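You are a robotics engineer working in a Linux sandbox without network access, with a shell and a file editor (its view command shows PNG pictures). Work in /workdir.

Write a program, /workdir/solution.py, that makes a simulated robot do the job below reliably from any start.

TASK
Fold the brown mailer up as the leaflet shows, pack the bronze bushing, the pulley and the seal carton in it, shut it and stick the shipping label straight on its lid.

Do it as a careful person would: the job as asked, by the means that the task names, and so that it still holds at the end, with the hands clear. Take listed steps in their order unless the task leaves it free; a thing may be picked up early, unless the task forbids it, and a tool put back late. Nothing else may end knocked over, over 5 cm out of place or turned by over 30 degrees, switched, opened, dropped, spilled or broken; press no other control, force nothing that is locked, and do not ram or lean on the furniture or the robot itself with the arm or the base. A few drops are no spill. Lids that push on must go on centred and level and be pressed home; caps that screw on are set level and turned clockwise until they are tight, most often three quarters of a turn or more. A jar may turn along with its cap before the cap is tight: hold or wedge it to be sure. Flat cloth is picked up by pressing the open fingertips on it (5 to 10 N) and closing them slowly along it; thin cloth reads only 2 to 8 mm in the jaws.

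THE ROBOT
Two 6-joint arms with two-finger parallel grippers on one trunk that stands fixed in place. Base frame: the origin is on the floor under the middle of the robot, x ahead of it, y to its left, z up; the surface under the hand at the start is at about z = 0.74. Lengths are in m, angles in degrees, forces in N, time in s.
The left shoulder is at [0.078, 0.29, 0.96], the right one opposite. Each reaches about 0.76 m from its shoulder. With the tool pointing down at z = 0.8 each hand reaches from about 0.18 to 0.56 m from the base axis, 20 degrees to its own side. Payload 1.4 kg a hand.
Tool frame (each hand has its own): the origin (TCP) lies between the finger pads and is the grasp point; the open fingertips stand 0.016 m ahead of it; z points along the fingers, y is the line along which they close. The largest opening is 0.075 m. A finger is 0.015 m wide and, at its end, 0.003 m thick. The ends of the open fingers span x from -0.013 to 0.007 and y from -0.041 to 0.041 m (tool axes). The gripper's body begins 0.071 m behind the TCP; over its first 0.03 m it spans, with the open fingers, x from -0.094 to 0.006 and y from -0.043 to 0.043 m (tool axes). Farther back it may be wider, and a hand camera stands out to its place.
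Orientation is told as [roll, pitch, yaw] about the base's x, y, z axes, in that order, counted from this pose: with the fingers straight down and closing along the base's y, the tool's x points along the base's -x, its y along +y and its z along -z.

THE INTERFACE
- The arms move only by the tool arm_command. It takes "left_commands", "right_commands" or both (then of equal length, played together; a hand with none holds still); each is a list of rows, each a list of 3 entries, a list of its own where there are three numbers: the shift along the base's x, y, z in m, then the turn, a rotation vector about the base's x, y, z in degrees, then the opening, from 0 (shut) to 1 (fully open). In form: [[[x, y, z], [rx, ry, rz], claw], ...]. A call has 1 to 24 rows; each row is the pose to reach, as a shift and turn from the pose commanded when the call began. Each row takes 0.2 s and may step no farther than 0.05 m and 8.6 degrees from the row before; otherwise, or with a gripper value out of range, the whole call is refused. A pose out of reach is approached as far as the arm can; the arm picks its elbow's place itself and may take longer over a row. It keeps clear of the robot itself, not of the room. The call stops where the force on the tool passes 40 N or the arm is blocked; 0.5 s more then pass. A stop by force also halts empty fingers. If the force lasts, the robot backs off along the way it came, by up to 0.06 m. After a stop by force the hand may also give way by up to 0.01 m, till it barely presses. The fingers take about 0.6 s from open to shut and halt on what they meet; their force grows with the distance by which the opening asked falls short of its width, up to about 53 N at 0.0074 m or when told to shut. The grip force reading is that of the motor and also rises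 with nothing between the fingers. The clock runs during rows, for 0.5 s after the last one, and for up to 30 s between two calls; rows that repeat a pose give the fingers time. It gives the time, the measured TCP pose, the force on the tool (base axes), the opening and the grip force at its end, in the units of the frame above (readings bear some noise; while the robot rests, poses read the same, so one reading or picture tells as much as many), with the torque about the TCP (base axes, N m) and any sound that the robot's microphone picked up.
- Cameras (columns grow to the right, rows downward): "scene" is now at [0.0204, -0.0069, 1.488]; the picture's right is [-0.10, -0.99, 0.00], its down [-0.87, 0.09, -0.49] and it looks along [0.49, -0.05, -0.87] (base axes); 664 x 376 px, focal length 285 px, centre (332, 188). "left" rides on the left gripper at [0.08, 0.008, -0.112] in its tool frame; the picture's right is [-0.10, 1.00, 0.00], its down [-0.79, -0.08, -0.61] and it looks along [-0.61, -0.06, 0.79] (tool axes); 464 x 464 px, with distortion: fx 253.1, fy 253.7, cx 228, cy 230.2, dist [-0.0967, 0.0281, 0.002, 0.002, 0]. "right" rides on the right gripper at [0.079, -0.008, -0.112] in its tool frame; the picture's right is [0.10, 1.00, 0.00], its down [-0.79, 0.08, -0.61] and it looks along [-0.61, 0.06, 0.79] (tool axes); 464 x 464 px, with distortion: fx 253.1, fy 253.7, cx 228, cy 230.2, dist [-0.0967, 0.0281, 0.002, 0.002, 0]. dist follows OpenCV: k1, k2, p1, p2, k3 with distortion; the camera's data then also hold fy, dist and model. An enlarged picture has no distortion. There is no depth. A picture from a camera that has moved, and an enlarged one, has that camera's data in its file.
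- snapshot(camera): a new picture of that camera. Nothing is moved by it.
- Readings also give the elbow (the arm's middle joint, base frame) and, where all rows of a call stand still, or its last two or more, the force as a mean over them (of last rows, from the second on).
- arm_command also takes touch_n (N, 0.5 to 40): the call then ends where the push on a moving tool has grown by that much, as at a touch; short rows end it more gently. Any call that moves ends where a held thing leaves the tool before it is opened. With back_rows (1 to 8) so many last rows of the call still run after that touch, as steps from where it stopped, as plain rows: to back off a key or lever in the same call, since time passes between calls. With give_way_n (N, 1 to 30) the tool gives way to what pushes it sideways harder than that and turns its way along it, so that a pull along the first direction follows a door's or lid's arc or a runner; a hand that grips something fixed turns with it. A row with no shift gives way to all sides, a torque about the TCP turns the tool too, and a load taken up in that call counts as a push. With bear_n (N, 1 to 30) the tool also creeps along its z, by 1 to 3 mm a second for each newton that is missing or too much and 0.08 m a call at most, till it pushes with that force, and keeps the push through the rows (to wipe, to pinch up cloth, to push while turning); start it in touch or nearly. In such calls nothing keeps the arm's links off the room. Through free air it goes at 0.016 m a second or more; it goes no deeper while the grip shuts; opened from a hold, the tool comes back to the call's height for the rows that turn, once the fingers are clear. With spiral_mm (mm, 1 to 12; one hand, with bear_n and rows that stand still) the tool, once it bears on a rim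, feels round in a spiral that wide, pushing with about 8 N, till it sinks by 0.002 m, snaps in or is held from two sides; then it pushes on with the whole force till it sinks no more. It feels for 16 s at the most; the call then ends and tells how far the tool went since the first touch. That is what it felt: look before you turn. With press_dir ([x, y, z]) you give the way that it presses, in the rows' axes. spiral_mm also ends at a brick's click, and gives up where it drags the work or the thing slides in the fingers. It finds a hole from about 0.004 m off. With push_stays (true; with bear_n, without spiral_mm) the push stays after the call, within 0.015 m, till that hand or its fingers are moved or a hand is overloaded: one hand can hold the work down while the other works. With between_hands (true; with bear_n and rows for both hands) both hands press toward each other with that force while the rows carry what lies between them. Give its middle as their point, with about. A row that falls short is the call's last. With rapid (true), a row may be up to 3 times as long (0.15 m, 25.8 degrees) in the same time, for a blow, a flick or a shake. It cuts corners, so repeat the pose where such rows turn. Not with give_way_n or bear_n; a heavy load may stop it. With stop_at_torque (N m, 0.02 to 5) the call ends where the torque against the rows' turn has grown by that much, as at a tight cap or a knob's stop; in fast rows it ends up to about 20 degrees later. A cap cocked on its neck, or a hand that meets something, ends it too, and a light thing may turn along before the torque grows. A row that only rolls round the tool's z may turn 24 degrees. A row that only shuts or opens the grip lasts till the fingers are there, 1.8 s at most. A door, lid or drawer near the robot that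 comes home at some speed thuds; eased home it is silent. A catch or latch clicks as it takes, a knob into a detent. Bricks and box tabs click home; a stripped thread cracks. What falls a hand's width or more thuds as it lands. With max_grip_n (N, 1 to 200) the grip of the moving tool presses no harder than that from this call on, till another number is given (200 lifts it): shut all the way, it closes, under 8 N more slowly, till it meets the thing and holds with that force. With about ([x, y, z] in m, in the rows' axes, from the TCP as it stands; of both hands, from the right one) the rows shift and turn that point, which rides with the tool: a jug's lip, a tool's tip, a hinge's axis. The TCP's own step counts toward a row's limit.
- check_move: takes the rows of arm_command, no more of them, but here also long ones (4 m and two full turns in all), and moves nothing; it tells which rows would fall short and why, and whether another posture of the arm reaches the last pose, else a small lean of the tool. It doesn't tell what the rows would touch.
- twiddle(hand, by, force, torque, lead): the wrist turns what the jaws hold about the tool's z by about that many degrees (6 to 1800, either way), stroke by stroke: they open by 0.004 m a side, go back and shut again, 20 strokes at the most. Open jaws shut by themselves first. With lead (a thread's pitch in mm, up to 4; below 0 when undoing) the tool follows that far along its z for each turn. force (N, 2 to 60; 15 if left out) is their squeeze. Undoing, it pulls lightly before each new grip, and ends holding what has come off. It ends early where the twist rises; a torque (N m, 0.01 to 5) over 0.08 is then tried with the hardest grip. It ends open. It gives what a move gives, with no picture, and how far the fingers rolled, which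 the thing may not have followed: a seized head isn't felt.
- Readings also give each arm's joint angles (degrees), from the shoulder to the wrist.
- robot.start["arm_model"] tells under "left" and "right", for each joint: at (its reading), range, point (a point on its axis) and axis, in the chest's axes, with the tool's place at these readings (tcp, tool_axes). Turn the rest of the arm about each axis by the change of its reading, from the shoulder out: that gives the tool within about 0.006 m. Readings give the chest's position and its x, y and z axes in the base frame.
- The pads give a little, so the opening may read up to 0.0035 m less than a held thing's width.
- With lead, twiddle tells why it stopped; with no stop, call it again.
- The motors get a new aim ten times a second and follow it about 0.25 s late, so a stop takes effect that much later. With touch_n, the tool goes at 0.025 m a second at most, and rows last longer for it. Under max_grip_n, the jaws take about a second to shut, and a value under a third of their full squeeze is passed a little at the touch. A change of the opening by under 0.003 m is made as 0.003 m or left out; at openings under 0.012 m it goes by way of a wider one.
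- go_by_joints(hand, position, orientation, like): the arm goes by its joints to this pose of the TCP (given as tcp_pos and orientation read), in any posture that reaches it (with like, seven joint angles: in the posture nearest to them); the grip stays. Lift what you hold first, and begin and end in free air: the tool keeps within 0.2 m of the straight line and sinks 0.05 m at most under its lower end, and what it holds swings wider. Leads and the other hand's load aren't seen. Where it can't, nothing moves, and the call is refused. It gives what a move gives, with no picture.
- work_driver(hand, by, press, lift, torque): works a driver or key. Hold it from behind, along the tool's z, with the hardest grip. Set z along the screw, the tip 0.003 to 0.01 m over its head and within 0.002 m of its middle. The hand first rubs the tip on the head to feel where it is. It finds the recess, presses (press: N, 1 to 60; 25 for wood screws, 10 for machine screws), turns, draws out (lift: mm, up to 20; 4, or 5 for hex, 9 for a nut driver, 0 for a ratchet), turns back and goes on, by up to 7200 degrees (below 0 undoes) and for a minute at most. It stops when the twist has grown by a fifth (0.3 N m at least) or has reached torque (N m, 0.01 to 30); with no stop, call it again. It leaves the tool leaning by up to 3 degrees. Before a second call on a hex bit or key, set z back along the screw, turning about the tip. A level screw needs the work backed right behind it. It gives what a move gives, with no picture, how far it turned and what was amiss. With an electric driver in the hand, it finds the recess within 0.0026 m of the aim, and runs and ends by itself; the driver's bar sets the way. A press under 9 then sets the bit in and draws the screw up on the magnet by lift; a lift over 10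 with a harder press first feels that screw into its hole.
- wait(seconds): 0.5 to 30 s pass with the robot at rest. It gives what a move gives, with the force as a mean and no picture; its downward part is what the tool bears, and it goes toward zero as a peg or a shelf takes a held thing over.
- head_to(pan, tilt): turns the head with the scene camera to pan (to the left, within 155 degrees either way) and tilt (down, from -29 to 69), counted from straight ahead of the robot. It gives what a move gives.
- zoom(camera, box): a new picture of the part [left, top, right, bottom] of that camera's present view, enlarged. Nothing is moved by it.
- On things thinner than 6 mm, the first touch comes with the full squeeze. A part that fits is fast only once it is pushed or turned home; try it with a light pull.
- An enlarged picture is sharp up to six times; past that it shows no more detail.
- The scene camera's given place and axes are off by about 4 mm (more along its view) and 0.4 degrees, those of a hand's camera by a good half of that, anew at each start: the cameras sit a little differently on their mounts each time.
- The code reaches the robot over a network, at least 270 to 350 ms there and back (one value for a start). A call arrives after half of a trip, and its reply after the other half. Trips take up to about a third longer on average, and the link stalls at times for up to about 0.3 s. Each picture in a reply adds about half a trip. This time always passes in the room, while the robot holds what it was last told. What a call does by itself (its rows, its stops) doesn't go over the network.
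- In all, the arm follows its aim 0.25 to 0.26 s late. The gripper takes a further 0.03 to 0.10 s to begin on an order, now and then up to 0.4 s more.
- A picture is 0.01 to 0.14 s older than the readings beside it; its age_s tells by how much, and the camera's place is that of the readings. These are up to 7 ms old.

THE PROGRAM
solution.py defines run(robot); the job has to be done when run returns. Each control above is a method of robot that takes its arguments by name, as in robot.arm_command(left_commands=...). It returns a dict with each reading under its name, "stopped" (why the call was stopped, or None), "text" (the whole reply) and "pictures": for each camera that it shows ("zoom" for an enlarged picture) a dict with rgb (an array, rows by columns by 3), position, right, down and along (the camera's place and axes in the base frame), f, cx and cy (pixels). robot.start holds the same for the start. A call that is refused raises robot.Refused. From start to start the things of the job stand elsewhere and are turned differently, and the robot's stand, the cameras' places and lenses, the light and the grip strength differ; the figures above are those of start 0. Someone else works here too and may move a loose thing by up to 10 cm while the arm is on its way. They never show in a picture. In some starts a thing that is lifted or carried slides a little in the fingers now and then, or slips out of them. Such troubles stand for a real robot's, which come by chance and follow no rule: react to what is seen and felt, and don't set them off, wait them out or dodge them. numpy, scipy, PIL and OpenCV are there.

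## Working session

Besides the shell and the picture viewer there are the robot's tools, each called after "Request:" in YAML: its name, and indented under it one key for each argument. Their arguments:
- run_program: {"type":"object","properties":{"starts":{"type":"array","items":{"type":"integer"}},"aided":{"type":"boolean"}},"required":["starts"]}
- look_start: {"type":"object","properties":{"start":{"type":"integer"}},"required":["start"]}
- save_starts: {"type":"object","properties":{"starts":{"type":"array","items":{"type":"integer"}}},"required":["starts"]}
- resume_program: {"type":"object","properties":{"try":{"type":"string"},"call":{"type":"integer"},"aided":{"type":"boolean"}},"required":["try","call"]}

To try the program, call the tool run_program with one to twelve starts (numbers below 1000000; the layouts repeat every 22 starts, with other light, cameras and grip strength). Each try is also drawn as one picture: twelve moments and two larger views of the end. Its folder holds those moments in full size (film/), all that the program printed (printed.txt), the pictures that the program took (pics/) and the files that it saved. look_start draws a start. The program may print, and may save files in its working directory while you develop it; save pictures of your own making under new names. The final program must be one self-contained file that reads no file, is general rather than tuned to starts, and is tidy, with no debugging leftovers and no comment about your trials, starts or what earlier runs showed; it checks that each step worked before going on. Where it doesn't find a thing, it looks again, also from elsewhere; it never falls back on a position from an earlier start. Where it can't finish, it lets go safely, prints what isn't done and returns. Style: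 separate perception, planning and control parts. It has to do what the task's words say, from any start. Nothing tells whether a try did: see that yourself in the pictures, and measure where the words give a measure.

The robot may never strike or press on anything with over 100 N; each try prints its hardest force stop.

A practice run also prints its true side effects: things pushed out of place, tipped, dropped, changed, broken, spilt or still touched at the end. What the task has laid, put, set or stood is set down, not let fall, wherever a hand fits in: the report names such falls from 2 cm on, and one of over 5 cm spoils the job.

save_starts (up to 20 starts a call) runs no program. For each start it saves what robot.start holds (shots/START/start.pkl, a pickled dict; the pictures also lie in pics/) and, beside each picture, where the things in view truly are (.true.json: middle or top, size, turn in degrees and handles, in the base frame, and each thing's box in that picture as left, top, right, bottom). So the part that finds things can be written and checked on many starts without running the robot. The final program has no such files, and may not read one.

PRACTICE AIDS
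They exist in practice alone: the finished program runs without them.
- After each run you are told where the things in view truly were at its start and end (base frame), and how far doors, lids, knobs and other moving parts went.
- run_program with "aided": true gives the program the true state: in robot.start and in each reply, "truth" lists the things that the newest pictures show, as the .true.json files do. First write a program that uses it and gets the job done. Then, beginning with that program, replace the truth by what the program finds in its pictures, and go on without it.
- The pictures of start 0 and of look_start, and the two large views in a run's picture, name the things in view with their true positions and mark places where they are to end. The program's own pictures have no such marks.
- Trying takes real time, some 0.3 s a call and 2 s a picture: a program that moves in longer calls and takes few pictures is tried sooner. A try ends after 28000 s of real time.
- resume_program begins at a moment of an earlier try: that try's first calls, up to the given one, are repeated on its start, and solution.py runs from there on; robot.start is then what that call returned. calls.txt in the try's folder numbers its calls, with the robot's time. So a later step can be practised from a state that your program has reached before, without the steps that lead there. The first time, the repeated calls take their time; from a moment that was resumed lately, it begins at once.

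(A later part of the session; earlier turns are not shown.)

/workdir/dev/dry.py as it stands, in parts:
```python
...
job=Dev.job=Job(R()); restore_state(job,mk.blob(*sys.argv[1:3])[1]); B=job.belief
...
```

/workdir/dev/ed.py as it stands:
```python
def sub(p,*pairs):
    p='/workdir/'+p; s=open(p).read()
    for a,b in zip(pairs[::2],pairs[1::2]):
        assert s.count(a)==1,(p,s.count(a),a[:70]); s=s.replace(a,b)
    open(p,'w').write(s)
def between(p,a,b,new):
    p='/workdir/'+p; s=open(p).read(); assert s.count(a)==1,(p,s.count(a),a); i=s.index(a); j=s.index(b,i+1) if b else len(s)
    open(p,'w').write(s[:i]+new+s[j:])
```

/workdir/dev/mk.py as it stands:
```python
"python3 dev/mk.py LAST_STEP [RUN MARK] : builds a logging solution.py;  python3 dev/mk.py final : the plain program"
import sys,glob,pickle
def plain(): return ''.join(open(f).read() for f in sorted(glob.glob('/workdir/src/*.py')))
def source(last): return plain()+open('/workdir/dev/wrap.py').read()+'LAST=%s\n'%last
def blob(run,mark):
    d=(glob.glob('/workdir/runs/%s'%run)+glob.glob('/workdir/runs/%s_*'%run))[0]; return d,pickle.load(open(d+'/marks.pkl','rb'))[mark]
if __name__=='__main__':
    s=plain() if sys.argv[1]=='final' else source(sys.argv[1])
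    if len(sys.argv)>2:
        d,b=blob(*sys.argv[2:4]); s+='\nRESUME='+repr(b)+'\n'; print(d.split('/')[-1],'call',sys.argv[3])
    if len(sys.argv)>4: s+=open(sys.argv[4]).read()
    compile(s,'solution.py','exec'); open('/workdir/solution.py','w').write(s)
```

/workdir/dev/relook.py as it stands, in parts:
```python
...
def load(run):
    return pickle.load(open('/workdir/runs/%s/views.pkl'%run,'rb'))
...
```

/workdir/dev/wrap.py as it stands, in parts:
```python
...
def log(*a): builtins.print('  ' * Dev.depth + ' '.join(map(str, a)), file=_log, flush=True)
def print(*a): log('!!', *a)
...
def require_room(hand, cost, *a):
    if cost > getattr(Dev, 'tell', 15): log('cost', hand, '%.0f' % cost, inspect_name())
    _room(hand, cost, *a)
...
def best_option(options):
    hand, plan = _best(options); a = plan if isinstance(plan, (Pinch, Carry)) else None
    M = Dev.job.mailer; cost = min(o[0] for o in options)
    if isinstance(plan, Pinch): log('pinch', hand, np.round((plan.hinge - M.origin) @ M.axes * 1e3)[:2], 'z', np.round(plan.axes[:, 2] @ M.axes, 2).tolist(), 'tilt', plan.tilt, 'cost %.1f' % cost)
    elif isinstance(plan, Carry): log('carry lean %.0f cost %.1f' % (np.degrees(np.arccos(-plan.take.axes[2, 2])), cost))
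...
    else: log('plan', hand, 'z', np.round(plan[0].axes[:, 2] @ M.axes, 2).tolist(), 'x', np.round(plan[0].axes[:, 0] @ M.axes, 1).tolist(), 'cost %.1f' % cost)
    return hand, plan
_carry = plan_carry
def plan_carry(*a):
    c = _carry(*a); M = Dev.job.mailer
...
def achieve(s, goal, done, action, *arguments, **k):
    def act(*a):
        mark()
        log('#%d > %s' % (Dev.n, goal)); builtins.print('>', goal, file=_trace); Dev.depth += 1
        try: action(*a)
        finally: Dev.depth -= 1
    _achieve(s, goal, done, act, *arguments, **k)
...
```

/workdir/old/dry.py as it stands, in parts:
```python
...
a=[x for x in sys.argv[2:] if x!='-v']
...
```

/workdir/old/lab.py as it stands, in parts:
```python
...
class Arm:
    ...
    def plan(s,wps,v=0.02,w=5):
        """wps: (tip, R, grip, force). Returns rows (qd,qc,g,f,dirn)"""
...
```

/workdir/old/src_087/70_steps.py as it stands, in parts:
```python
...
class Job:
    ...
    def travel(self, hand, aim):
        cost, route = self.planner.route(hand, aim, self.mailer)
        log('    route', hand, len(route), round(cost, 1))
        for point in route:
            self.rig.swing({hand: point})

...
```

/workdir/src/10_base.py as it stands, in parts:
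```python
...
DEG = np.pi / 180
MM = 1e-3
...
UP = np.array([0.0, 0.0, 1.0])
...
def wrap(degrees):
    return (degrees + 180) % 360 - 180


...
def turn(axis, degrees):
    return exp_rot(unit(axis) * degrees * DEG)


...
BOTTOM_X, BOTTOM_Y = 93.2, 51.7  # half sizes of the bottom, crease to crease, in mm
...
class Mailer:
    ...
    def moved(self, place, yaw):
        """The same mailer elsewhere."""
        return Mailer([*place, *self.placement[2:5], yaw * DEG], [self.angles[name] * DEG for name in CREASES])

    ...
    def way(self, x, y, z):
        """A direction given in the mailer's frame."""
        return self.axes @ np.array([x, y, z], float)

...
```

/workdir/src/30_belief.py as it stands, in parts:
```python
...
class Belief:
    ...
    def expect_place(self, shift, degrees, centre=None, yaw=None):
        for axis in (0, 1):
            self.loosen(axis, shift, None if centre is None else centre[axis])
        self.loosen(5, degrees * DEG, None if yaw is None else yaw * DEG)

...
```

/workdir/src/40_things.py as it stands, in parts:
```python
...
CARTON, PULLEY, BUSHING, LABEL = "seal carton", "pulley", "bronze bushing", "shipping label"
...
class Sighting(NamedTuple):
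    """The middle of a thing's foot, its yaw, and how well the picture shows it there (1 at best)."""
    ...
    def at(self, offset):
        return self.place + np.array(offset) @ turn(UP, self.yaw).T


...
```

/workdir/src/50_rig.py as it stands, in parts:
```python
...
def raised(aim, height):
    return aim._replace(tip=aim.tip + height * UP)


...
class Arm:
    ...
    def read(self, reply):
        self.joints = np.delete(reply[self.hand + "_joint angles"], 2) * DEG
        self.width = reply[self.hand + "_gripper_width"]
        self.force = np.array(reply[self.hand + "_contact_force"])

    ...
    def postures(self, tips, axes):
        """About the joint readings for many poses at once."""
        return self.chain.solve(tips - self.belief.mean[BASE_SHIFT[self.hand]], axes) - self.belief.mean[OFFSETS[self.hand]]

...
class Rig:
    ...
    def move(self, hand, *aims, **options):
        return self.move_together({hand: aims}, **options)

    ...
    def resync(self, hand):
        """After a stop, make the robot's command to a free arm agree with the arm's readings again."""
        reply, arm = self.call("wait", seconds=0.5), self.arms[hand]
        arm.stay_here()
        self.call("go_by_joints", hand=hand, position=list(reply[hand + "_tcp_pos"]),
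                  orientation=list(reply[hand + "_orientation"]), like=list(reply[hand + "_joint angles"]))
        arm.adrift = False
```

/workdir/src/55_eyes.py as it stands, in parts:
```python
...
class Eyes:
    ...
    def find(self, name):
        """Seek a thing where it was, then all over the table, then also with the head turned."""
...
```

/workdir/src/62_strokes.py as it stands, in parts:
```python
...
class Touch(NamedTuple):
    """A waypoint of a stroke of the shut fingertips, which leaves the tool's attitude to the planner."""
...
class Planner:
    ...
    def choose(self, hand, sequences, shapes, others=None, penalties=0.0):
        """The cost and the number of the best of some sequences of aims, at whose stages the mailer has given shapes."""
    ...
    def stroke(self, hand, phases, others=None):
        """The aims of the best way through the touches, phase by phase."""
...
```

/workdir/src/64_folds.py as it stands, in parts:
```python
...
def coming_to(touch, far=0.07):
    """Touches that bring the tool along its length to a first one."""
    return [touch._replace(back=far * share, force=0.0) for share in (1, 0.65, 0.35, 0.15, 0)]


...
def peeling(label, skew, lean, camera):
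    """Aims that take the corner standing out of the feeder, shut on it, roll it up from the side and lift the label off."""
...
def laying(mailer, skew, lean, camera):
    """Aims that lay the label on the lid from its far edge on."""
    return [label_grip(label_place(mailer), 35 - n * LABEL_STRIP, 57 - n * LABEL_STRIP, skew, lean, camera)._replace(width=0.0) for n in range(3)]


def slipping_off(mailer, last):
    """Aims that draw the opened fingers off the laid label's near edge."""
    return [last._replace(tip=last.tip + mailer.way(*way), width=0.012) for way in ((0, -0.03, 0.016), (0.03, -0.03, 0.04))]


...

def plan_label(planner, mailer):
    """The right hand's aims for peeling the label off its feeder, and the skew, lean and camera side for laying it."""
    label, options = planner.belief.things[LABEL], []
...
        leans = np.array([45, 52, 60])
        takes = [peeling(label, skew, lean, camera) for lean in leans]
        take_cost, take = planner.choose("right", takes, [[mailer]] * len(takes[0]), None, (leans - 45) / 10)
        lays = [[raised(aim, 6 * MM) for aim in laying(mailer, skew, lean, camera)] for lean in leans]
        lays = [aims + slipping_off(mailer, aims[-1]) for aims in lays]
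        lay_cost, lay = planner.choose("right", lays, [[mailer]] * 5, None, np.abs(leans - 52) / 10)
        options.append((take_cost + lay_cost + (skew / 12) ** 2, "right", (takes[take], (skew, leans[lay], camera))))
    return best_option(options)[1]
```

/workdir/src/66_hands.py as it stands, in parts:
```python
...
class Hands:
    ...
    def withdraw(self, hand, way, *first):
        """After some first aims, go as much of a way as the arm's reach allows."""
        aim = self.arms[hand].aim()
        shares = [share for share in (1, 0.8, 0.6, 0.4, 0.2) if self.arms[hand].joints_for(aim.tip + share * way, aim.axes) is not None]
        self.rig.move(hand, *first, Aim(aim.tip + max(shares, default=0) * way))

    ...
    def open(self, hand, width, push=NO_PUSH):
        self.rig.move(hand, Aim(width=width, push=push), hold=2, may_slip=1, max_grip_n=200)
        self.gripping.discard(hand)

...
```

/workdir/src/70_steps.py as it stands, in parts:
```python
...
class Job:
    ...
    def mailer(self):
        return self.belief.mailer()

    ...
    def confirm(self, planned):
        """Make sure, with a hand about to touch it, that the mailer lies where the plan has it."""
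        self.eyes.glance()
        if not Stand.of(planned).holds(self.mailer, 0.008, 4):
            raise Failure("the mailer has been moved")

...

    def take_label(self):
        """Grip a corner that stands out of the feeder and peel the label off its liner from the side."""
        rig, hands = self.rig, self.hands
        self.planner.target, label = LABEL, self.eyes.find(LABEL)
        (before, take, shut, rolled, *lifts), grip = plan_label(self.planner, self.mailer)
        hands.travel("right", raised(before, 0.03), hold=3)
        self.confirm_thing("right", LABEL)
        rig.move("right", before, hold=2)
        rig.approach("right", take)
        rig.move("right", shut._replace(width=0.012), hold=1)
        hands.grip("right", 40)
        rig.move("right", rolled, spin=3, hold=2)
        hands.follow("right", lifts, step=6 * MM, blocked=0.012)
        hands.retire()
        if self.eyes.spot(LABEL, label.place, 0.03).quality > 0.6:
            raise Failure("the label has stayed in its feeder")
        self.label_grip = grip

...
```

```bash
cd /workdir && sed -n 84,133p src/62_strokes.py; cat > tmp/lp2.py <<'E'
import json,glob
for s in (6,12,21):
    d=json.load(open('/workdir/shots/%d/pics/000_scene.true.json'%s)); T={t['name']:t for t in d['things']}
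    t=T[LABEL]; label=B.things[LABEL]=Sighting(np.array(t['centre']),t['yaw'],1.0); job.planner.target=LABEL
    B.mean[0]=.395; B.mean[1]=.03; M=job.mailer; P=job.planner; a=job.rig.arms['right']
    for camera in (1,-1):
      for skew in (-24,-12,0,12,24):
        out=[]
        for lean in (45,55,65,75):
            aims=peeling(label,skew,lean,camera); c=P.choose('right',[aims],[[M]]*7)[0]; q=a.postures(np.array([x.tip for x in aims]),np.array([x.axes for x in aims]))/DEG
            out.append('%5.1f(%4.0f %4.0f)'%(min(c,999),q[1,5],q[3,5]))
        if s==6:
          for lean in (45,52,60,68):
            aims=[raised(aim, 6 * MM) for aim in laying(M, skew, lean, camera)]; aims+=slipping_off(M,aims[-1]); out.append('L%5.1f'%min(999,P.choose('right',[aims],[[M]]*5)[0]))
        builtins.print(s,camera,'%3d'%skew,*out)
sys.exit()
E
timeout 500 python3 dev/dry.py 094_start8 749 8 "$(cat tmp/lp2.py)" 2>&1 | cut -c1-150
```

```text
                balls.append(np.r_[sighting.place, 0.025])
        return np.array(balls)

    def idle(self, hand):
        """The balls of an arm at rest."""
        return self.swept(hand, [rest_aim(hand)])

    def costs(self, hand, tips, axes, width, mailers, others=None, caution=1.0, leeway=0.0):
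        """How bad poses are (under 1: good, over 20: unfit), and their joint readings.

        Caution multiplies the room that the hand keeps behind its fingertips; leeway is more room all round, for each pose.
        """
        arm = self.arms[hand]
        others = self.arms[other(hand)].balls() if others is None else others
        joints = arm.postures(tips, axes)
        margins = arm.chain.margin(joints)
        costs, fit = np.full(len(tips), np.inf), margins > 3
        if not fit.any():
            return costs, joints
        shape = hand_balls(width)
        spare, leeway = caution * np.clip(0.12 * (-shape[:, 2] - 4 * MM), 0, 8 * MM), np.broadcast_to(leeway, len(tips))[:, None]
        costs[fit] = (np.maximum(14 - margins[fit], 0) / 4) ** 2 + 0.5 * (1 + axes[fit, 2, 2])
        balls, links = carried(shape, tips[fit], axes[fit]), arm.chain.link_balls(joints[fit])
        numbers = np.flatnonzero(fit)

        def add(cost):
            """Add to the costs, and drop the poses that have become hopeless."""
            nonlocal numbers, balls, links
            costs[numbers] += cost
            keep = costs[numbers] < 40 + 2 * costs[numbers].min()
            costs[numbers[~keep]] += 1000
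            numbers, balls, links = numbers[keep], balls[keep], links[keep]

        def forward():
            return np.concatenate([balls, links[:, :5]], 1)

        def large():
            return np.concatenate([balls[:, shape[:, 3] > 5 * MM], links], 1)

        add(shortfall(balls[..., 2] - balls[..., 3] - 2 * spare / caution - leeway[numbers] - TABLE_Z, 3 * MM) + shortfall(room_to_body(forward()), 4 * MM)
            + shortfall(self.belief.table.back - 0.01 - large()[..., 0] - large()[..., 3], 5 * MM)
            + shortfall(np.linalg.norm(links[:, 5:, :3] - balls[:, -1:, :3], axis=2) - 0.085, 5 * MM))
        rods = [ends @ np.swapaxes(axes[numbers], 1, 2) + tips[numbers, None] for ends in hand_rods(width)]
        add(np.max([shortfall(-m.pierced(*rods), 1.5 * MM) for m in mailers], 0))
        spares = np.r_[spare, [caution * 8 * MM] * 5] + leeway[numbers]
        add(np.max([shortfall(m.distance(forward()[..., :3]) - forward()[..., 3] - spares, 3 * MM) for m in mailers], 0))
        add(shortfall(gaps(padded(large()), padded(others[others[:, 3] > 5 * MM])), 5 * MM))
        add(shortfall(gaps(forward(), self.obstacles()) - np.maximum(leeway[numbers], 12 * MM), 3 * MM))
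        return costs, joints

6 1 -24 999.0(-166 -176) 999.0(-175  174) 999.0( 175  161) 999.0( 158  136) L  0.2 L  0.2 L 13.4 L115.8
6 1 -12 999.0(-150 -156) 999.0(-152 -158) 999.0(-154 -158) 999.0(-151 -149) L  0.2 L  0.2 L 11.4 L113.3
6 1   0 999.0(-135 -137) 999.0(-134 -133) 999.0(-129 -124) 999.0(-119 -106) L  0.1 L  0.2 L 17.8 L133.9
6 1  12 999.0(-124 -122) 999.0(-120 -116) 999.0(-115 -106) 999.0(-106  -94) L  0.2 L  0.6 L 28.5 L 93.8
6 1  24 999.0(-115 -111) 999.0(-112 -104) 999.0(-107  -96) 999.0(-100  -87) L  1.8 L  0.3 L  0.6 L 12.8
6 -1 -24   0.4(   7   11)   0.2(  -0    4)   1.0(  -9   -4) 999.0( -24  -16) L999.0 L999.0 L999.0 L999.0
6 -1 -12   0.2(  20   21)   0.2(  17   17)   0.3(  15   14)   0.8(  14   12) L999.0 L999.0 L999.0 L999.0
6 -1   0   0.2(  31   30)   0.2(  32   30)   0.3(  36   31)   0.4(  47   37) L999.0 L999.0 L999.0 L999.0
6 -1  12   0.2(  41   37)   0.3(  44   40)   0.3(  51   44)   4.8(  63   54) L999.0 L999.0 L999.0 L999.0
6 -1  24   0.3(  49   43)   0.4(  53   47) 999.0(  61   53) 999.0(  71   62) L999.0 L999.0 L999.0 L999.0
12 1 -24 999.0( 172  168) 999.0( 159  156) 999.0( 144  143) 999.0( 126  126)
12 1 -12 999.0(-175  182) 999.0( 175  173) 999.0( 162  161) 999.0( 143  144)
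12 1   0 999.0(-159 -162) 999.0(-164 -166) 999.0(-169 -170) 999.0(-175 -174)
12 1  12 999.0(-143 -145) 999.0(-143 -143) 999.0(-139 -138) 999.0(-130 -127)
12 1  24 999.0(-130 -129) 999.0(-127 -124) 999.0(-120 -116) 999.0(-110 -105)
12 -1 -24   7.1(  -8   -4) 999.0( -18  -14) 999.0( -31  -27) 999.0( -48  -45)
12 -1 -12   0.2(   2    5)   0.2(  -5   -3)   0.3( -14  -12)   4.2( -30  -28)
12 -1   0   0.2(  14   15)   0.2(  11   11)   0.3(   8    8)   2.9(   4    4)
12 -1  12   0.2(  25   25)   0.3(  26   25)  20.1(  29   29)  82.9(  39   40)
12 -1  24   0.3(  35   33)   8.6(  39   37) 999.0(  46   45) 999.0(  59   59)
21 1 -24 999.0(-123 -131) 999.0(-123 -124) 999.0(-121 -107) 999.0(-113  -77)
21 1 -12   5.8(-108 -109) 999.0(-107 -101) 999.0(-104  -90) 999.0( -99  -76)
21 1   0   6.1( -97  -95) 999.0( -96  -89) 999.0( -95  -81) 999.0( -93  -74)
21 1  12   6.9( -88  -85) 999.0( -88  -80) 999.0( -88  -75) 999.0( -88  -70)
21 1  24   2.3( -80  -77) 999.0( -81  -72) 999.0( -82  -68) 999.0( -84  -65)
21 -1 -24   0.2(  32   36)   0.2(  30   31)   0.3(  30   27)  11.1(  35   25)
21 -1 -12   0.2(  45   45)   1.9(  46   42)  43.7(  49   41) 144.8(  59   43)
21 -1   0   0.2(  55   52)   1.4(  57   51)  67.9(  62   51) 999.0(  71   55)
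21 -1  12   2.9(  63   58) 999.0(  66   57) 999.0(  71   58) 999.0(  78   62)
21 -1  24 999.0(  70   62) 999.0(  73   61) 999.0(  77   62) 999.0(  82   66)
```

```bash
cd /workdir && grep -h "spot shipping" runs/090_start10/log.txt | head -1; sed -n '/def lay_out/,/def fold_walls/p' src/70_steps.py; sed -n '/def shut(self)/,/def label(self)/p' src/70_steps.py; cat > tmp/lp2.py <<'E'
job.planner.target=LABEL
for x,y,yaw in ((.395,.03,-75),(.395,.03,-65),(.395,.03,-55),(.395,.03,-45),(.42,-.05,-90),(.42,-.1,-90),(.42,-.05,-70)):
    B.mean[0]=x; B.mean[1]=y; B.mean[5]=yaw*DEG if abs(B.mean[5])<7 else yaw; M=job.mailer; P=job.planner
    for skew in (-16,0):
        out=[]
        for lean in (45,52,60):
            aims=[raised(aim, 6 * MM) for aim in laying(M, skew, lean, -1)]; aims+=slipping_off(M,aims[-1]); out.append('L%5.1f'%min(999,P.choose('right',[aims],[[M]]*5)[0]))
        builtins.print(x,y,round(M.yaw),skew,*out)
sys.exit()
E
grep -n "def mailer" -A8 src/30_belief.py; grep -n "def expect_place" -A10 src/30_belief.py
```

```text
#44 spot shipping label p15 (567,-244,-80) q0.99 true (572,-244,815,-80) tilt 0
    def lay_out(self):
        goal = stand_for_walls(self.belief)
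        zone = work_zone(self.belief, drag_route(self.belief, goal))
        for name in sorted(PARTS, key=lambda name: -room_from(zone, self.belief.things[name].place)):
            self.achieve(f"setting the {name} aside", lambda: self.is_aside(name, zone), self.set_aside, name, zone)
        self.drag_to(goal)

    def drag_to(self, goal):
        self.achieve("dragging the blank", lambda: goal.holds(self.mailer, 0.012, 4), self.drag_along, goal, tries=5)

    def drag_along(self, goal):
        for stand in stands_along(drag_route(self.belief, goal), 62)[1:]:
            self.drag(stand)
            if not stand.holds(self.mailer, 0.04, 20):
                return

    def drag(self, goal, force=8.0):
        """Press two fingertips on the flat blank and lead it toward a stand."""
        rig, planned = self.rig, self.mailer

        def error():
            return goal.at(TURNING_POINT) - Stand.of(self.mailer).at(TURNING_POINT), wrap(goal.yaw - self.mailer.yaw)

        shift, swing = error()
        aims = drag_grips(planned.on_panel("bottom", *TURNING_POINT[:2] / MM, 1.4), shift, np.clip(1.3 * swing, -65, 65))
        for hand, aim in aims.items():
            self.hands.travel(hand, raised(aim, 0.06))
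        self.confirm(planned)
        rig.move_together({hand: [raised(aim, 8 * MM)] for hand, aim in aims.items()}, hold=1)
        rig.move_together({hand: [aim, Aim(push=-force * UP)] for hand, aim in aims.items()}, step=5 * MM, hold=1)
        turned = 0.0
        for _ in range(3):
            shift, swing = error()
            swing = np.clip(swing, -70 - turned, 70 - turned)
            paths = drag_paths(aims, shift, swing, force)
            self.belief.expect_place(0.01, 3, goal[:2], goal.yaw)
            rig.move_together(paths, step=30 * MM, spin=8, hold=1)
            aims, turned = {hand: path[-1] for hand, path in paths.items()}, turned + swing
            self.eyes.glance()
            if goal.holds(self.mailer, 0.008, 3) or not goal.holds(self.mailer, 0.06, 30) or abs(turned) > 65:
                break
        tips = {hand: arm.pose()[0] for hand, arm in rig.arms.items()}
        rig.move_together({hand: [Aim(tip, push=-force * UP), Aim(), Aim(tip + 0.07 * UP)] for hand, tip in tips.items()})

    def shift_to(self, stand, within=0.012):
        self.achieve("shifting the mailer", lambda: stand.holds(self.mailer, within, 4), self.shift, stand)

    def shift(self, stand):
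        """Take the mailer by its front wall and slide it to a stand."""
        planned = self.mailer
        hand, aims = plan_shift(self.planner, planned, stand)
        self.hands.travel(hand, drawn_back(aims[0], 0.05))
        self.confirm(planned)
        self.rig.approach(hand, aims[0])
        self.hands.grip(hand, 15)
        self.belief.expect_place(0.01, 3, stand[:2], stand.yaw)
        if "front wall" in self.belief.springy:
            self.belief.expect({"front wall": 88})
        self.rig.move(hand, *[raised(aim, 4 * MM)._replace(width=0.0) for aim in aims], Aim(aims[-1].tip), hold=2)
        self.hands.release(hand)

    # ---------------------------------------------------------------------- folding

    def held_stroke(self, hand, touches, spots, force, shapes=(), sequel=lambda last: []):
        """Hold the bottom down with the other hand at one of some spots. Returns the aims of a stroke."""
        planner, planned, holder = self.planner, self.mailer, other(hand)
        aims = sum(planner.stroke(hand, touches(planned), planner.idle(holder)), [])
        aim = planner.hold(holder, [planned.at(*spot, 2.8) for spot in spots], force,
                           [planned] + [planned.folded(folds) for folds in shapes], planner.swept(hand, aims + sequel(aims[-1])))
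        self.hands.hover(holder, aim)
        self.confirm(planned)
        self.hands.hold_down(holder, aim, force)
        self.eyes.glance()
        return planner.stroke(hand, touches(self.mailer))

    def bend_up(self, crease):
        """Give a flat flap enough of a bend for a finger to get under it."""
        rig, planned, down = self.rig, self.mailer, -PINCH_FORCE * UP
        hand, pinch = plan_pinch(self.planner, planned, crease)
        self.hands.travel(hand, pinch.hovering())
        self.confirm(planned)
        pinch = pinch._replace(hinge=pinch.hinge + self.mailer.origin - planned.origin)
        wide = min(pinch.length + 0.014, JAW_SPAN)
        inward = -pinch.outward * (wide - pinch.length) / 2
        rig.move(hand, pinch.aim(-3, wide, inward + 6 * MM * UP), hold=2)
        rig.settle(hand)
        rig.move(hand, pinch.aim(-3, wide, inward), Aim(push=down), step=3 * MM, hold=1)
        self.belief.expect({crease: 0.42 * (pinch.tilt - 6)})
        width = self.hands.grip(hand, 12, 0.02, down)
        inward = inward + pinch.outward * (wide - width) / 2
        if width < pinch.length - 0.012:
            raise Failure("the finger missed the flap's edge")
        lift = [pinch.aim(tilt, width, inward, down)._replace(width=None) for tilt in np.linspace(0, pinch.tilt, 6)]
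        rig.move(hand, *lift, spin=8, hold=1, may_slip=1)
        tip, axes = rig.arms[hand].pose()
        parting = pinch.aim(pinch.tilt, wide).tip - pinch.aim(pinch.tilt, rig.arms[hand].width).tip
        rig.move(hand, Aim(tip + parting, axes, wide, down), step=3 * MM, hold=1, may_slip=2, max_grip_n=200)
        self.hands.gripping.discard(hand)
        rig.move(hand, *self.hands.ease(hand), pinch.leaving())

    def fold_walls(self):
    def shut(self):
        self.fold_lid_flaps()
        self.achieve("the lid", lambda: self.mailer.angles["lid"] > 82 and "lid" not in self.belief.springy, self.shut_lid)

    def shut_lid(self):
        if self.mailer.angles["lid"] < 68:
            self.swing_lid_down()
            self.hands.retire()
            self.eyes.look(polish=False)
        if self.mailer.angles["lid"] > 62:
            self.press_lid()

    def swing_lid_down(self):
        rig, planned = self.rig, self.mailer
        hand, aims = plan_shut(self.planner, planned)
        self.hands.travel(hand, drawn_back(aims[0], 0.04))
        self.confirm(planned)
        rig.approach(hand, drawn_back(aims[0], 0.012))
        self.belief.expect({"lid": 78, "tuck flap": 100})
        rig.move(hand, *aims[:3], step=10 * MM, hold=1, may_slip=3)
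        self.hands.follow(hand, aims[3:], limit=0.0, step=8 * MM)
        rig.move(hand, Aim(), raised(Aim(aims[-1].tip), 8 * MM), hold=2, may_slip=3)
        rig.move(hand, raised(Aim(aims[-1].tip), 0.08), may_slip=3)

    def press_lid(self, hand="left"):
        entry, push = self.planner.stroke(hand, press_touches(self.mailer))
        self.hands.enter(hand, entry)
        self.hands.follow(hand, push, limit=0.0, step=5 * MM)
        self.rig.wait(2)
        felt = (self.rig.arms[hand].pose()[0][2] - TABLE_Z) / MM
        self.hands.let_go(hand)
        self.belief.expect({"lid": 88})
        self.hands.retire()
        self.eyes.look(polish=False)
        if felt < LID_TOP + 6 and self.mailer.angles["lid"] > 78:
            self.belief.hold_fast({"lid": 90, "tuck flap": 90, "left lid wing": 90, "right lid wing": 90})

    def label(self):
101:    def mailer(self, state=None):
102-        state = self.mean if state is None else state
103-        return Mailer(state[PLACEMENT], state[ANGLES])
104-
105-    def loosen(self, index, spread, value=None):
106-        """Forget what was known of one number."""
107-        self.cov[index, :] = self.cov[:, index] = 0
108-        self.cov[index, index] = spread ** 2
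109-        if value is not None:
112:    def expect_place(self, shift, degrees, centre=None, yaw=None):
113-        for axis in (0, 1):
114-            self.loosen(axis, shift, None if centre is None else centre[axis])
115-        self.loosen(5, degrees * DEG, None if yaw is None else yaw * DEG)
116-
117-    def expect_fold(self, crease, spread, angle=None):
118-        self.loosen(ANGLES.start + CREASES.index(crease), spread * DEG, None if angle is None else angle * DEG)
119-
120-    def expect(self, folds):
121-        """Creases are about to be worked; the next look has to tell whether they rest at these angles."""
122-        self.springy |= set(folds)
```

```bash
cd /workdir && timeout 500 python3 dev/dry.py 094_start8 749 8 "$(cat tmp/lp2.py)" 2>&1 | cut -c1-150; grep -n "def hold" -A22 src/62_strokes.py; grep -n "def swept" -A8 src/62_strokes.py
```

```text
0.395 0.03 -75 -16 L  0.6 L  0.3 L  0.3
0.395 0.03 -75 0 L999.0 L  6.4 L  3.8
0.395 0.03 -65 -16 L  0.2 L  0.2 L  0.3
0.395 0.03 -65 0 L  0.1 L  0.2 L  0.3
0.395 0.03 -55 -16 L  0.2 L  0.2 L  0.3
0.395 0.03 -55 0 L  0.1 L  0.2 L  0.2
0.395 0.03 -45 -16 L  0.2 L  0.2 L  0.3
0.395 0.03 -45 0 L  0.1 L  0.2 L  0.2
0.42 -0.05 -90 -16 L  4.6 L  3.2 L  5.6
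0.42 -0.05 -90 0 L999.0 L999.0 L999.0
0.42 -0.1 -90 -16 L  0.3 L  3.1 L999.0
0.42 -0.1 -90 0 L  7.6 L  6.4 L999.0
0.42 -0.05 -70 -16 L  0.2 L  0.2 L  0.3
0.42 -0.05 -70 0 L  0.1 L  0.2 L  0.6
172:    def hold(self, hand, places, force, mailers, others):
173-        """The best way to hold the card down at one of some places while the other arm works."""
174-        chain, options = CHAINS[hand], []
175-
176-        def rate(place, axes, count):
177-            tips = tips_for(Touch(place, None, -UP), axes)
178-            costs, joints = self.costs(hand, tips, axes, 0.0, mailers, others, 1.8)
179-            best = np.argsort(costs)[:min(count, (costs < 1000).sum())]
180-            costs = costs[best] + self.costs(hand, tips[best] - 0.05 * axes[best, :, 2] + 0.02 * UP, axes[best], 0.0, mailers[:1], None, 1.8)[0]
181-            for cost, index in zip(costs, best):
182-                options.append((cost + strain(chain, joints[index], -force * UP), place, Aim(tips[index], axes[index], 0.0)))
183-            options.sort(key=lambda option: option[0])
184-
185-        for place in places:
186-            rate(place, ATTITUDES[ATTITUDES[:, 2, 2] < -cos(52)], 30)
187-        for _, place, aim in options[:4]:
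188-            rate(place, NEARBY_TURNS @ aim.axes, 10)
189-        require_room(hand, options[0][0] if options else np.inf, 600)
190-        return options[0][2]
191-
192-    def route(self, hand, aim):
193-        """Aims between which the arm can swing joint by joint from where it is to another aim."""
194-        arm, mailers = self.arms[hand], [self.belief.mailer(), self.belief.mailer(self.belief.seen)]
166:    def swept(self, hand, aims):
167-        """The larger balls that an arm fills on its way through aims."""
168-        arm = self.arms[hand]
169-        balls = np.vstack([arm.balls(arm.postures(aim.tip, aim.axes), aim.width) for aim in aims])
170-        return balls[balls[:, 3] > 5 * MM]
171-
172-    def hold(self, hand, places, force, mailers, others):
173-        """The best way to hold the card down at one of some places while the other arm works."""
174-        chain, options = CHAINS[hand], []
```

```bash
cd /workdir && sed -n 1,72p src/62_strokes.py; sed -n 160,165p src/62_strokes.py; grep -n "def nudge_touches" -A16 src/64_folds.py; grep -n "def press_touches" -A8 src/64_folds.py; grep -n "^class Mailer" -A62 src/10_base.py | grep -n "def "
```

```text
# ======================================================================================
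# Planning: attitudes and ways of the hands
# ======================================================================================


class Touch(NamedTuple):
    """A waypoint of a stroke of the shut fingertips, which leaves the tool's attitude to the planner."""
    place: np.ndarray
    mailers: list  # the shapes that the mailer may have by then
    toward: np.ndarray = NO_PUSH  # the way in which the fingertips face the card
    force: float = 0.0
    back: float = 0.0  # how far the tool is drawn back along its length
    attitudes: np.ndarray = None  # the only tool axes allowed


def sample_attitudes(count=110, steepest=72):
    """Tool axes spread evenly over all leans and rolls."""
    leans = np.degrees(np.arccos(np.linspace(1, cos(steepest), count)))
    return np.array([
        leaning((cos(137.5 * n), sin(137.5 * n)), lean, (cos(roll), sin(roll)))
        for n, lean in enumerate(leans) for roll in range(0, 360, 18)
    ])


ATTITUDES = sample_attitudes()
NEARBY_TURNS = Rotation.from_rotvec(np.random.default_rng(0).normal(0, 5 * DEG, (200, 3))).as_matrix()


def tips_for(touch, axes):
    """The fingertips' middle when their leading corner is at a touch's place."""
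    lead = np.tanh(3 * touch.toward @ axes)
    corner = np.stack([1.5 + 5.5 * lead[..., 0], 3 * lead[..., 1], np.full(lead.shape[:-1], touch.back / MM)], -1) * MM
    return touch.place - (axes @ corner[..., None])[..., 0]


def shortfall(room, scale):
    """A cost that grows with the room that is missing, at the worst place and at all of them."""
    missing = (np.minimum(room, 0) / scale) ** 2
    return 0.7 * missing.max(-1) + 0.3 * missing.sum(-1)


def padded(balls):
    """Balls of an arm, grown by their share of the gap that the two arms keep."""
    return np.concatenate([balls[..., :3], balls[..., 3:] + np.minimum(1.4 * balls[..., 3:], 0.02)], -1)


def strain(chain, joints, push):
    """The cost of a push: the soft joints have to be commanded far beyond their posture."""
    bend = chain.push_torques(joints, push) / SERVO_STIFFNESS
    commanded = chain.balls(joints + bend, 0.0)[:-12]
    return ((np.linalg.norm(bend) / (15 * DEG)) ** 2 + shortfall(room_to_body(commanded), 2.5 * MM)
            + (max(4 - chain.margin(joints + bend), 0) / 1.5) ** 2)


def clear_of(aim):
    """Where a hand waits before it takes an aim, and after it."""
    return raised(drawn_back(aim, 0.05), 0.02)._replace(push=NO_PUSH)


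def require_room(hand, cost, limit=150):
    if cost > limit:
        raise Failure(f"the {hand} hand has no room for its work")


class Planner:
    """Finds attitudes and ways that keep an arm within its reach and off everything that it is not to touch."""

    def __init__(self, arms, belief):
        self.arms, self.belief = arms, belief
        self.target = None  # the thing that a hand is to come close to
        for axes, before, costs, tips, touch in history[::-1]:
            aims.append(Aim(tips[index], axes[index], 0.0, touch.force * touch.toward))
            worst, index = max(worst, costs[index]), before[index]
        require_room(hand, worst)
        return [[aims.pop() for _ in phase] for phase in phases]

126:def nudge_touches(mailer, end, x, height, goal):
127-    """Entry and push that set the front or the back wall at an angle; friction then holds it there."""
128-    wall = end + " wall"
129-    start = mailer.angles[wall]
130-    way = np.sign(goal - start)
131-
132-    def touch(angle, force=0.0):
133-        shape = mailer.folded({wall: angle})
134-        place = shape.on_panel(wall, x, SIGN[end] * (BOTTOM_Y + height), -1.4 * way)
135-        return Touch(place, [shape if way * (angle - start) > 0 else mailer], way * shape.face(wall), force)
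136-
137-    return [coming_to(touch(start - 14 * way), 0.05), [touch(start), touch((start + goal) / 2), touch(goal, 1.0)]]
138-
139-
140-def ear_touches(mailer, side, end):
141-    """Entry and fold of an ear."""
142-    ear, wall = f"{side} {end} ear", end + " wall"
348:def press_touches(mailer):
349-    """Entry and push that press the nearly shut lid home."""
350-    lid = min(mailer.angles["lid"], 80)
351-    first = touch_on(mailer, "lid", (0, 200), {"lid": lid - 8}, shapes=[{}])
352-    push = [touch_on(mailer, "lid", (0, 200), {"lid": angle, "tuck flap": 182 - angle}, force) for angle, force in ((lid, 1), (84, 4), (90, 10))]
353-    return [coming_to(first, 0.04)[::2], push]
354-
355-
356-# ======================================================================================
4:170-    def __init__(self, placement, angles):
19:185-    def folded(self, angles):
23:189-    def moved(self, place, yaw):
27:193-    def at(self, x, y, z):
31:197-    def way(self, x, y, z):
35:201-    def tool(self, wrist_side, camera_side):
39:205-    def on_panel(self, name, x, y, z=0.0):
44:210-    def face(self, name):
48:214-    def distance(self, points, names=NAMES):
60:226-    def pierced(self, starts, ends, names=NAMES):
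```

```bash
cd /workdir && sed -n 73,86p src/62_strokes.py; grep -n "def coming_to" -A6 src/64_folds.py; grep -n "def best_option" -A6 src/64_folds.py; sed -n 189,192p src/10_base.py; grep -n "def nudge(self" -A22 src/70_steps.py
```

```text
    def obstacles(self):
        """Balls that fill what stands on the table."""
        balls = [np.zeros(4)]
        for name, sighting in self.belief.things.items():
            if name == LABEL:
                rows = (0.025, 0.05, 0.085) if name == self.target else (-0.02, 0.01, 0.05, 0.085)
                balls += [np.r_[sighting.at((x, y, -0.023)), 0.022 if name == self.target else 0.03] for x in (-0.04, 0, 0.04) for y in rows]
            elif name != self.target and is_inside(self.belief.mailer(), sighting):
                balls += [np.r_[point, 0.0] for point in sighting.at(SHAPES[name] * [0.65, 0.65, 0] + 8 * MM * UP)]
            elif name != self.target:
                balls.append(np.r_[sighting.place, 0.025])
        return np.array(balls)

25:def coming_to(touch, far=0.07):
26-    """Touches that bring the tool along its length to a first one."""
27-    return [touch._replace(back=far * share, force=0.0) for share in (1, 0.65, 0.35, 0.15, 0)]
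28-
29-
30-class Pinch(NamedTuple):
31-    """One finger stands on a crease, the other takes the flat flap's edge and lifts it as the tool tilts."""
75:def best_option(options):
76-    """The hand and the plan of the cheapest of some options."""
77-    cost, hand, plan = min(options, key=lambda option: option[0])
78-    require_room(hand, cost)
79-    return hand, plan
80-
81-
    def moved(self, place, yaw):
        """The same mailer elsewhere."""
        return Mailer([*place, *self.placement[2:5], yaw * DEG], [self.angles[name] * DEG for name in CREASES])

259:    def nudge(self, hand, end, x, height, goal):
260-        entry, push = self.held_stroke(hand, lambda mailer: nudge_touches(mailer, end, SIGN[hand] * x, height, goal), far_spots(hand), 12)
261-        self.hands.enter(hand, entry)
262-        self.belief.expect({end + " wall": goal})
263-        self.rig.move(hand, *push, step=5 * MM, hold=2)
264-        self.hands.press_to(hand, push[-1], unit(push[-1].push))
265-        self.hands.retrace(hand, entry[-1:] + push[:1])
266-        self.hands.let_go(other(hand))
267-
268-    def set_wall_upright(self, end):
269-        if self.mailer.angles[end + " wall"] > 90:
270-            self.nudge("right", end, 55, 48, 86)
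271-        else:
272-            self.nudge("right", end, *((82, 35, 95) if end == "back" else (35, 45, 91)))
273-
274-    def roll_sides(self):
275-        for side in ("right", "left"):
276-            self.achieve(f"the {side} side wall", lambda: self.is_rolled(side), self.roll, side)
277-        self.belief.hold_fast({"front wall": 90, "back wall": 90})
278-
279-    def is_rolled(self, side):
280-        return side + " outer wall" not in self.belief.springy and self.mailer.angles[side + " outer wall"] > 80
281-
```

```bash
cd /workdir && python3 - <<'E'
import sys; sys.path.insert(0,'dev')
from ed import *
s=open('src/64_folds.py').read()
i=s.index('def plan_label(planner, mailer):')
s=s[:i]+'''def plan_label(planner, mailer):
    """The cost of the best way with the label, the aims that peel it off its feeder, and the skew, lean and camera side for laying it."""
    label, options, leans = planner.belief.things[LABEL], [], np.array([45, 52, 60])
    planner.target = LABEL
    for skew, camera in itertools.product((0, -8, 8, -16, 16, -24, 24), (1, -1)):
        takes = [peeling(label, skew, lean, camera) for lean in leans]
        take_cost, take = planner.choose("right", takes, [[mailer]] * len(takes[0]), None, (leans - 45) / 10)
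        lays = [[raised(aim, 6 * MM) for aim in laying(mailer, skew, lean, camera)] for lean in leans]
        lays = [aims + slipping_off(mailer, aims[-1]) for aims in lays]
        lay_cost, lay = planner.choose("right", lays, [[mailer]] * 5, None, np.abs(leans - 52) / 10)
        options.append((min(take_cost + lay_cost + (skew / 12) ** 2, 1000), takes[take], (skew, leans[lay], camera)))
    planner.target = None
    return min(options, key=lambda option: option[0])


def swivelled(mailer, degrees):
    """The shut box after a push near the right end of its front wall."""
    pivot = mailer.at(-35, 0, 0)
    return mailer.moved((pivot + turn(UP, degrees) @ (mailer.origin - pivot))[:2], mailer.yaw + degrees)


def swivel_touches(mailer, degrees):
    """Entry and push that turn the shut box to the left."""

    def touch(angle, gap=0.0):
        shape = swivelled(mailer, angle)
        return Touch(shape.at(72, -BOTTOM_Y - 3 - gap, 35), [shape], shape.way(0, 1, 0))

    return [coming_to(touch(0, 14)), [touch(angle) for angle in np.linspace(0, degrees, 4)]]
'''
open('src/64_folds.py','w').write(s)
sub('src/70_steps.py','''    def label(self):
''','''    def label(self):
        self.achieve("turning the box for the label", self.suits_label, self.swivel)
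''','''    def take_label(self):
''','''    def suits_label(self):
        """Whether the wrist can both take the label as the feeder offers it and lay it on the box as that stands."""
        return plan_label(self.planner, self.mailer)[0] < plan_label(self.planner, swivelled(self.mailer, 25))[0] + 8

    def swivel(self):
        planned, goal = self.mailer, swivelled(self.mailer, 25)
        entry, push = self.planner.stroke("right", swivel_touches(planned, 25))
        self.hands.travel("right", entry[0])
        self.confirm(planned)
        self.belief.expect_place(0.015, 8, goal.origin[:2], goal.yaw)
        self.rig.move("right", *entry[1:])
        self.rig.move("right", *push, step=8 * MM, hold=2)
        self.hands.withdraw("right", goal.way(0, -0.015, 0.06))

    def take_label(self):
''','''        self.planner.target, label = LABEL, self.eyes.find(LABEL)
        (before, take, shut, rolled, *lifts), grip = plan_label(self.planner, self.mailer)
''','''        label = self.eyes.find(LABEL)
        cost, (before, take, shut, rolled, *lifts), grip = plan_label(self.planner, self.mailer)
        require_room("right", cost)
        self.planner.target = LABEL
''')
sub('dev/wrap.py',"""    elif isinstance(plan, tuple): log('label', plan[1], 'take lean %.0f' % np.degrees(np.arccos(-plan[0][0].axes[2, 2])), 'cost %.1f' % cost)\n""","")
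sub('dev/wrap.py',"_carry = plan_carry\n","""_pl = plan_label
def plan_label(p, m):
    r = _pl(p, m); log('label at yaw %.0f' % m.yaw, [int(v) for v in r[2]], 'take lean %.0f' % np.degrees(np.arccos(-r[1][0].axes[2, 2])), 'cost %.1f' % r[0]); return r
_carry = plan_carry
""")
E
timeout 500 python3 dev/dry.py 094_start8 749 8 "B.things[LABEL]=Sighting(np.array([0.379, -0.43, 0.815]),-58,1.0)" 2>&1 | cut -c1-150;  timeout 500 python3 dev/dry.py 094_start8 749 8 2>&1 | cut -c1-150
cat > tmp/x2.py <<'E'
def experiment(job):
    job.rig.resync("right"); job.rig.resync("left")
E
python3 dev/mk.py 8 094_start8 749 tmp/x2.py
```

```text
#749 == sticking the label on (0 s)
label at yaw -91 [0, 52, 1] take lean 45 cost 1000.0
label at yaw -66 [0, 52, -1] take lean 45 cost 0.4
#749 > turning the box for the label
label at yaw -66 [0, 52, -1] take lean 45 cost 0.4
label at yaw -41 [0, 52, -1] take lean 45 cost 0.4
#754 > taking the label
  label at yaw -66 [0, 52, -1] take lean 45 cost 0.4
ok 799 7 s
#749 == sticking the label on (0 s)
label at yaw -91 [0, 52, 1] take lean 45 cost 0.4
label at yaw -66 [0, 52, 1] take lean 45 cost 0.4
#749 > taking the label
  label at yaw -91 [0, 52, 1] take lean 45 cost 0.4
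ok 794 4 s
094_start8 call 749
```

Request:
resume_program:
  try: "094_start8"
  call: 749
  aided: true

```text
start 8: the program ran to its end; ended at 1859 s after 64 calls; force stops 0; side effects: none; picture: runs/106_start8/film.png
truly, at the start (base frame, m): brown mailer middle [0.4, 0.042, 0.741], turned -87.0 degrees; bronze bushing middle [0.482, 0.263, 0.749], turned 91.0 degrees; brown mailer inside top [0.404, 0.042, 0.743], turned -87.0 degrees; pulley middle [0.33, 0.369, 0.748], turned -67.0 degrees; seal carton middle [0.436, 0.342, 0.748], turned 1.0 degrees; shipping label middle [0.414, -0.281, 0.815], turned -88.0 degrees; brown mailer left inner wall middle [0.388, 0.235, 0.741], turned to -0.0 degrees (shut 90.0, open 0.0); brown mailer left wall top middle [0.39, 0.201, 0.741], turned to -0.0 degrees (shut 90.0, open 0.0); brown mailer left front ear middle [0.312, 0.149, 0.741], turned to -0.0 degrees (shut 90.0, open 0.0); brown mailer left outer wall middle [0.392, 0.166, 0.741], turned to -0.0 degrees (shut 90.0, open 0.0); brown mailer right front ear middle [0.325, -0.076, 0.741], turned to -0.0 degrees (shut 90.0, open 0.0); brown mailer front wall middle [0.317, 0.037, 0.741], turned to 0.0 degrees (shut 90.0, open 0.0); brown mailer right outer wall middle [0.407, -0.083, 0.741], turned to -0.0 degrees (shut 90.0, open 0.0); brown mailer left back ear middle [0.475, 0.159, 0.741], turned to 0.0 degrees (shut 90.0, open 0.0); brown mailer right wall top middle [0.409, -0.118, 0.741], turned to -0.0 degrees (shut 90.0, open 0.0); brown mailer right inner wall middle [0.411, -0.152, 0.741], turned to -0.0 degrees (shut 90.0, open 0.0)
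truly, at the end (base frame, m): brown mailer middle [0.385, 0.033, 0.741], turned -92.0 degrees; shipping label middle [0.39, 0.006, 0.804], turned -93.0 degrees; label feeder middle [0.461, -0.279, 0.777], turned -88.0 degrees; brown mailer left wall top middle [0.388, 0.123, 0.805], turned to 81.6 degrees (shut 90.0, open 0.0); brown mailer left outer wall middle [0.388, 0.126, 0.773], turned to 89.6 degrees (shut 90.0, open 0.0)
truly, parts that move: brown mailer left inner wall turns from 90 (shut) to 0 (open) degrees: -0 at the start, -0 to 97.7 on the way, 97.7 at the end; brown mailer left wall top turns from 90 (shut) to 0 (open) degrees: -0 at the start, -0 to 81.6 on the way, 81.6 at the end; brown mailer left front ear turns from 90 (shut) to 0 (open) degrees: -0 at the start, -0 to 89.5 on the way, 89.5 at the end; brown mailer left outer wall turns from 90 (shut) to 0 (open) degrees: -0 at the start, -0 to 89.6 on the way, 89.6 at the end; brown mailer right front ear turns from 90 (shut) to 0 (open) degrees: -0 at the start, -0 to 89.5 on the way, 89.5 at the end; brown mailer front wall turns from 90 (shut) to 0 (open) degrees: 0 at the start, 0 to 89.3 on the way, 89.3 at the end; brown mailer right outer wall turns from 90 (shut) to 0 (open) degrees: -0 at the start, -0 to 89.6 on the way, 89.6 at the end; brown mailer left back ear turns from 90 (shut) to 0 (open) degrees: 0 at the start, 0 to 0 on the way, 0 at the end
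```

```bash
cd /workdir && cat $(ls -d runs/* | tail -1)/log.txt | cut -c1-190
```

```text
#753 == sticking the label on (3 s)
label at yaw -91 [0, 52, 1] take lean 45 cost 0.4
label at yaw -66 [0, 52, 1] take lean 45 cost 0.4
#753 > taking the label
  #754 spot shipping label p0 (414,-285,-88) q0.99 true (414,-281,815,-88) tilt 0
  label at yaw -91 [0, 52, 1] take lean 45 cost 0.4
  #757 hand shipping label p1 (411,-286,92) q0.98 true (414,-281,815,-88) tilt 0
  #772 spot shipping label p2 (410,-280,-51) q-0.66 true (237,-485,938,160) tilt 94
#773 look p3 1s (386,31,-91) d(2,-3,-0) fw=89 lfe=90 lI=98 lO=90 lT=82 l=92 rI=98 rO=90 rT=82 ERR lI-7 lT+7 rI-7 rT+7
#775 glance p4 1s (386,31,-91) d(2,-3,-0)  
#792 glance p5 1s (385,32,-92) d(2,-2,-0)  
#812 look p6 1s (385,33,-92) d(2,-3,-0) bw=91 lW=93 rfe=90 rW=91 tf=88 ERR lI-7 lT+7 rI-7 rT+7
#813 spot shipping label p7 (391,3,86) q1.00 true (390,6,804,-93) tilt 3
FINISHED
calls 813 real 192 s
```

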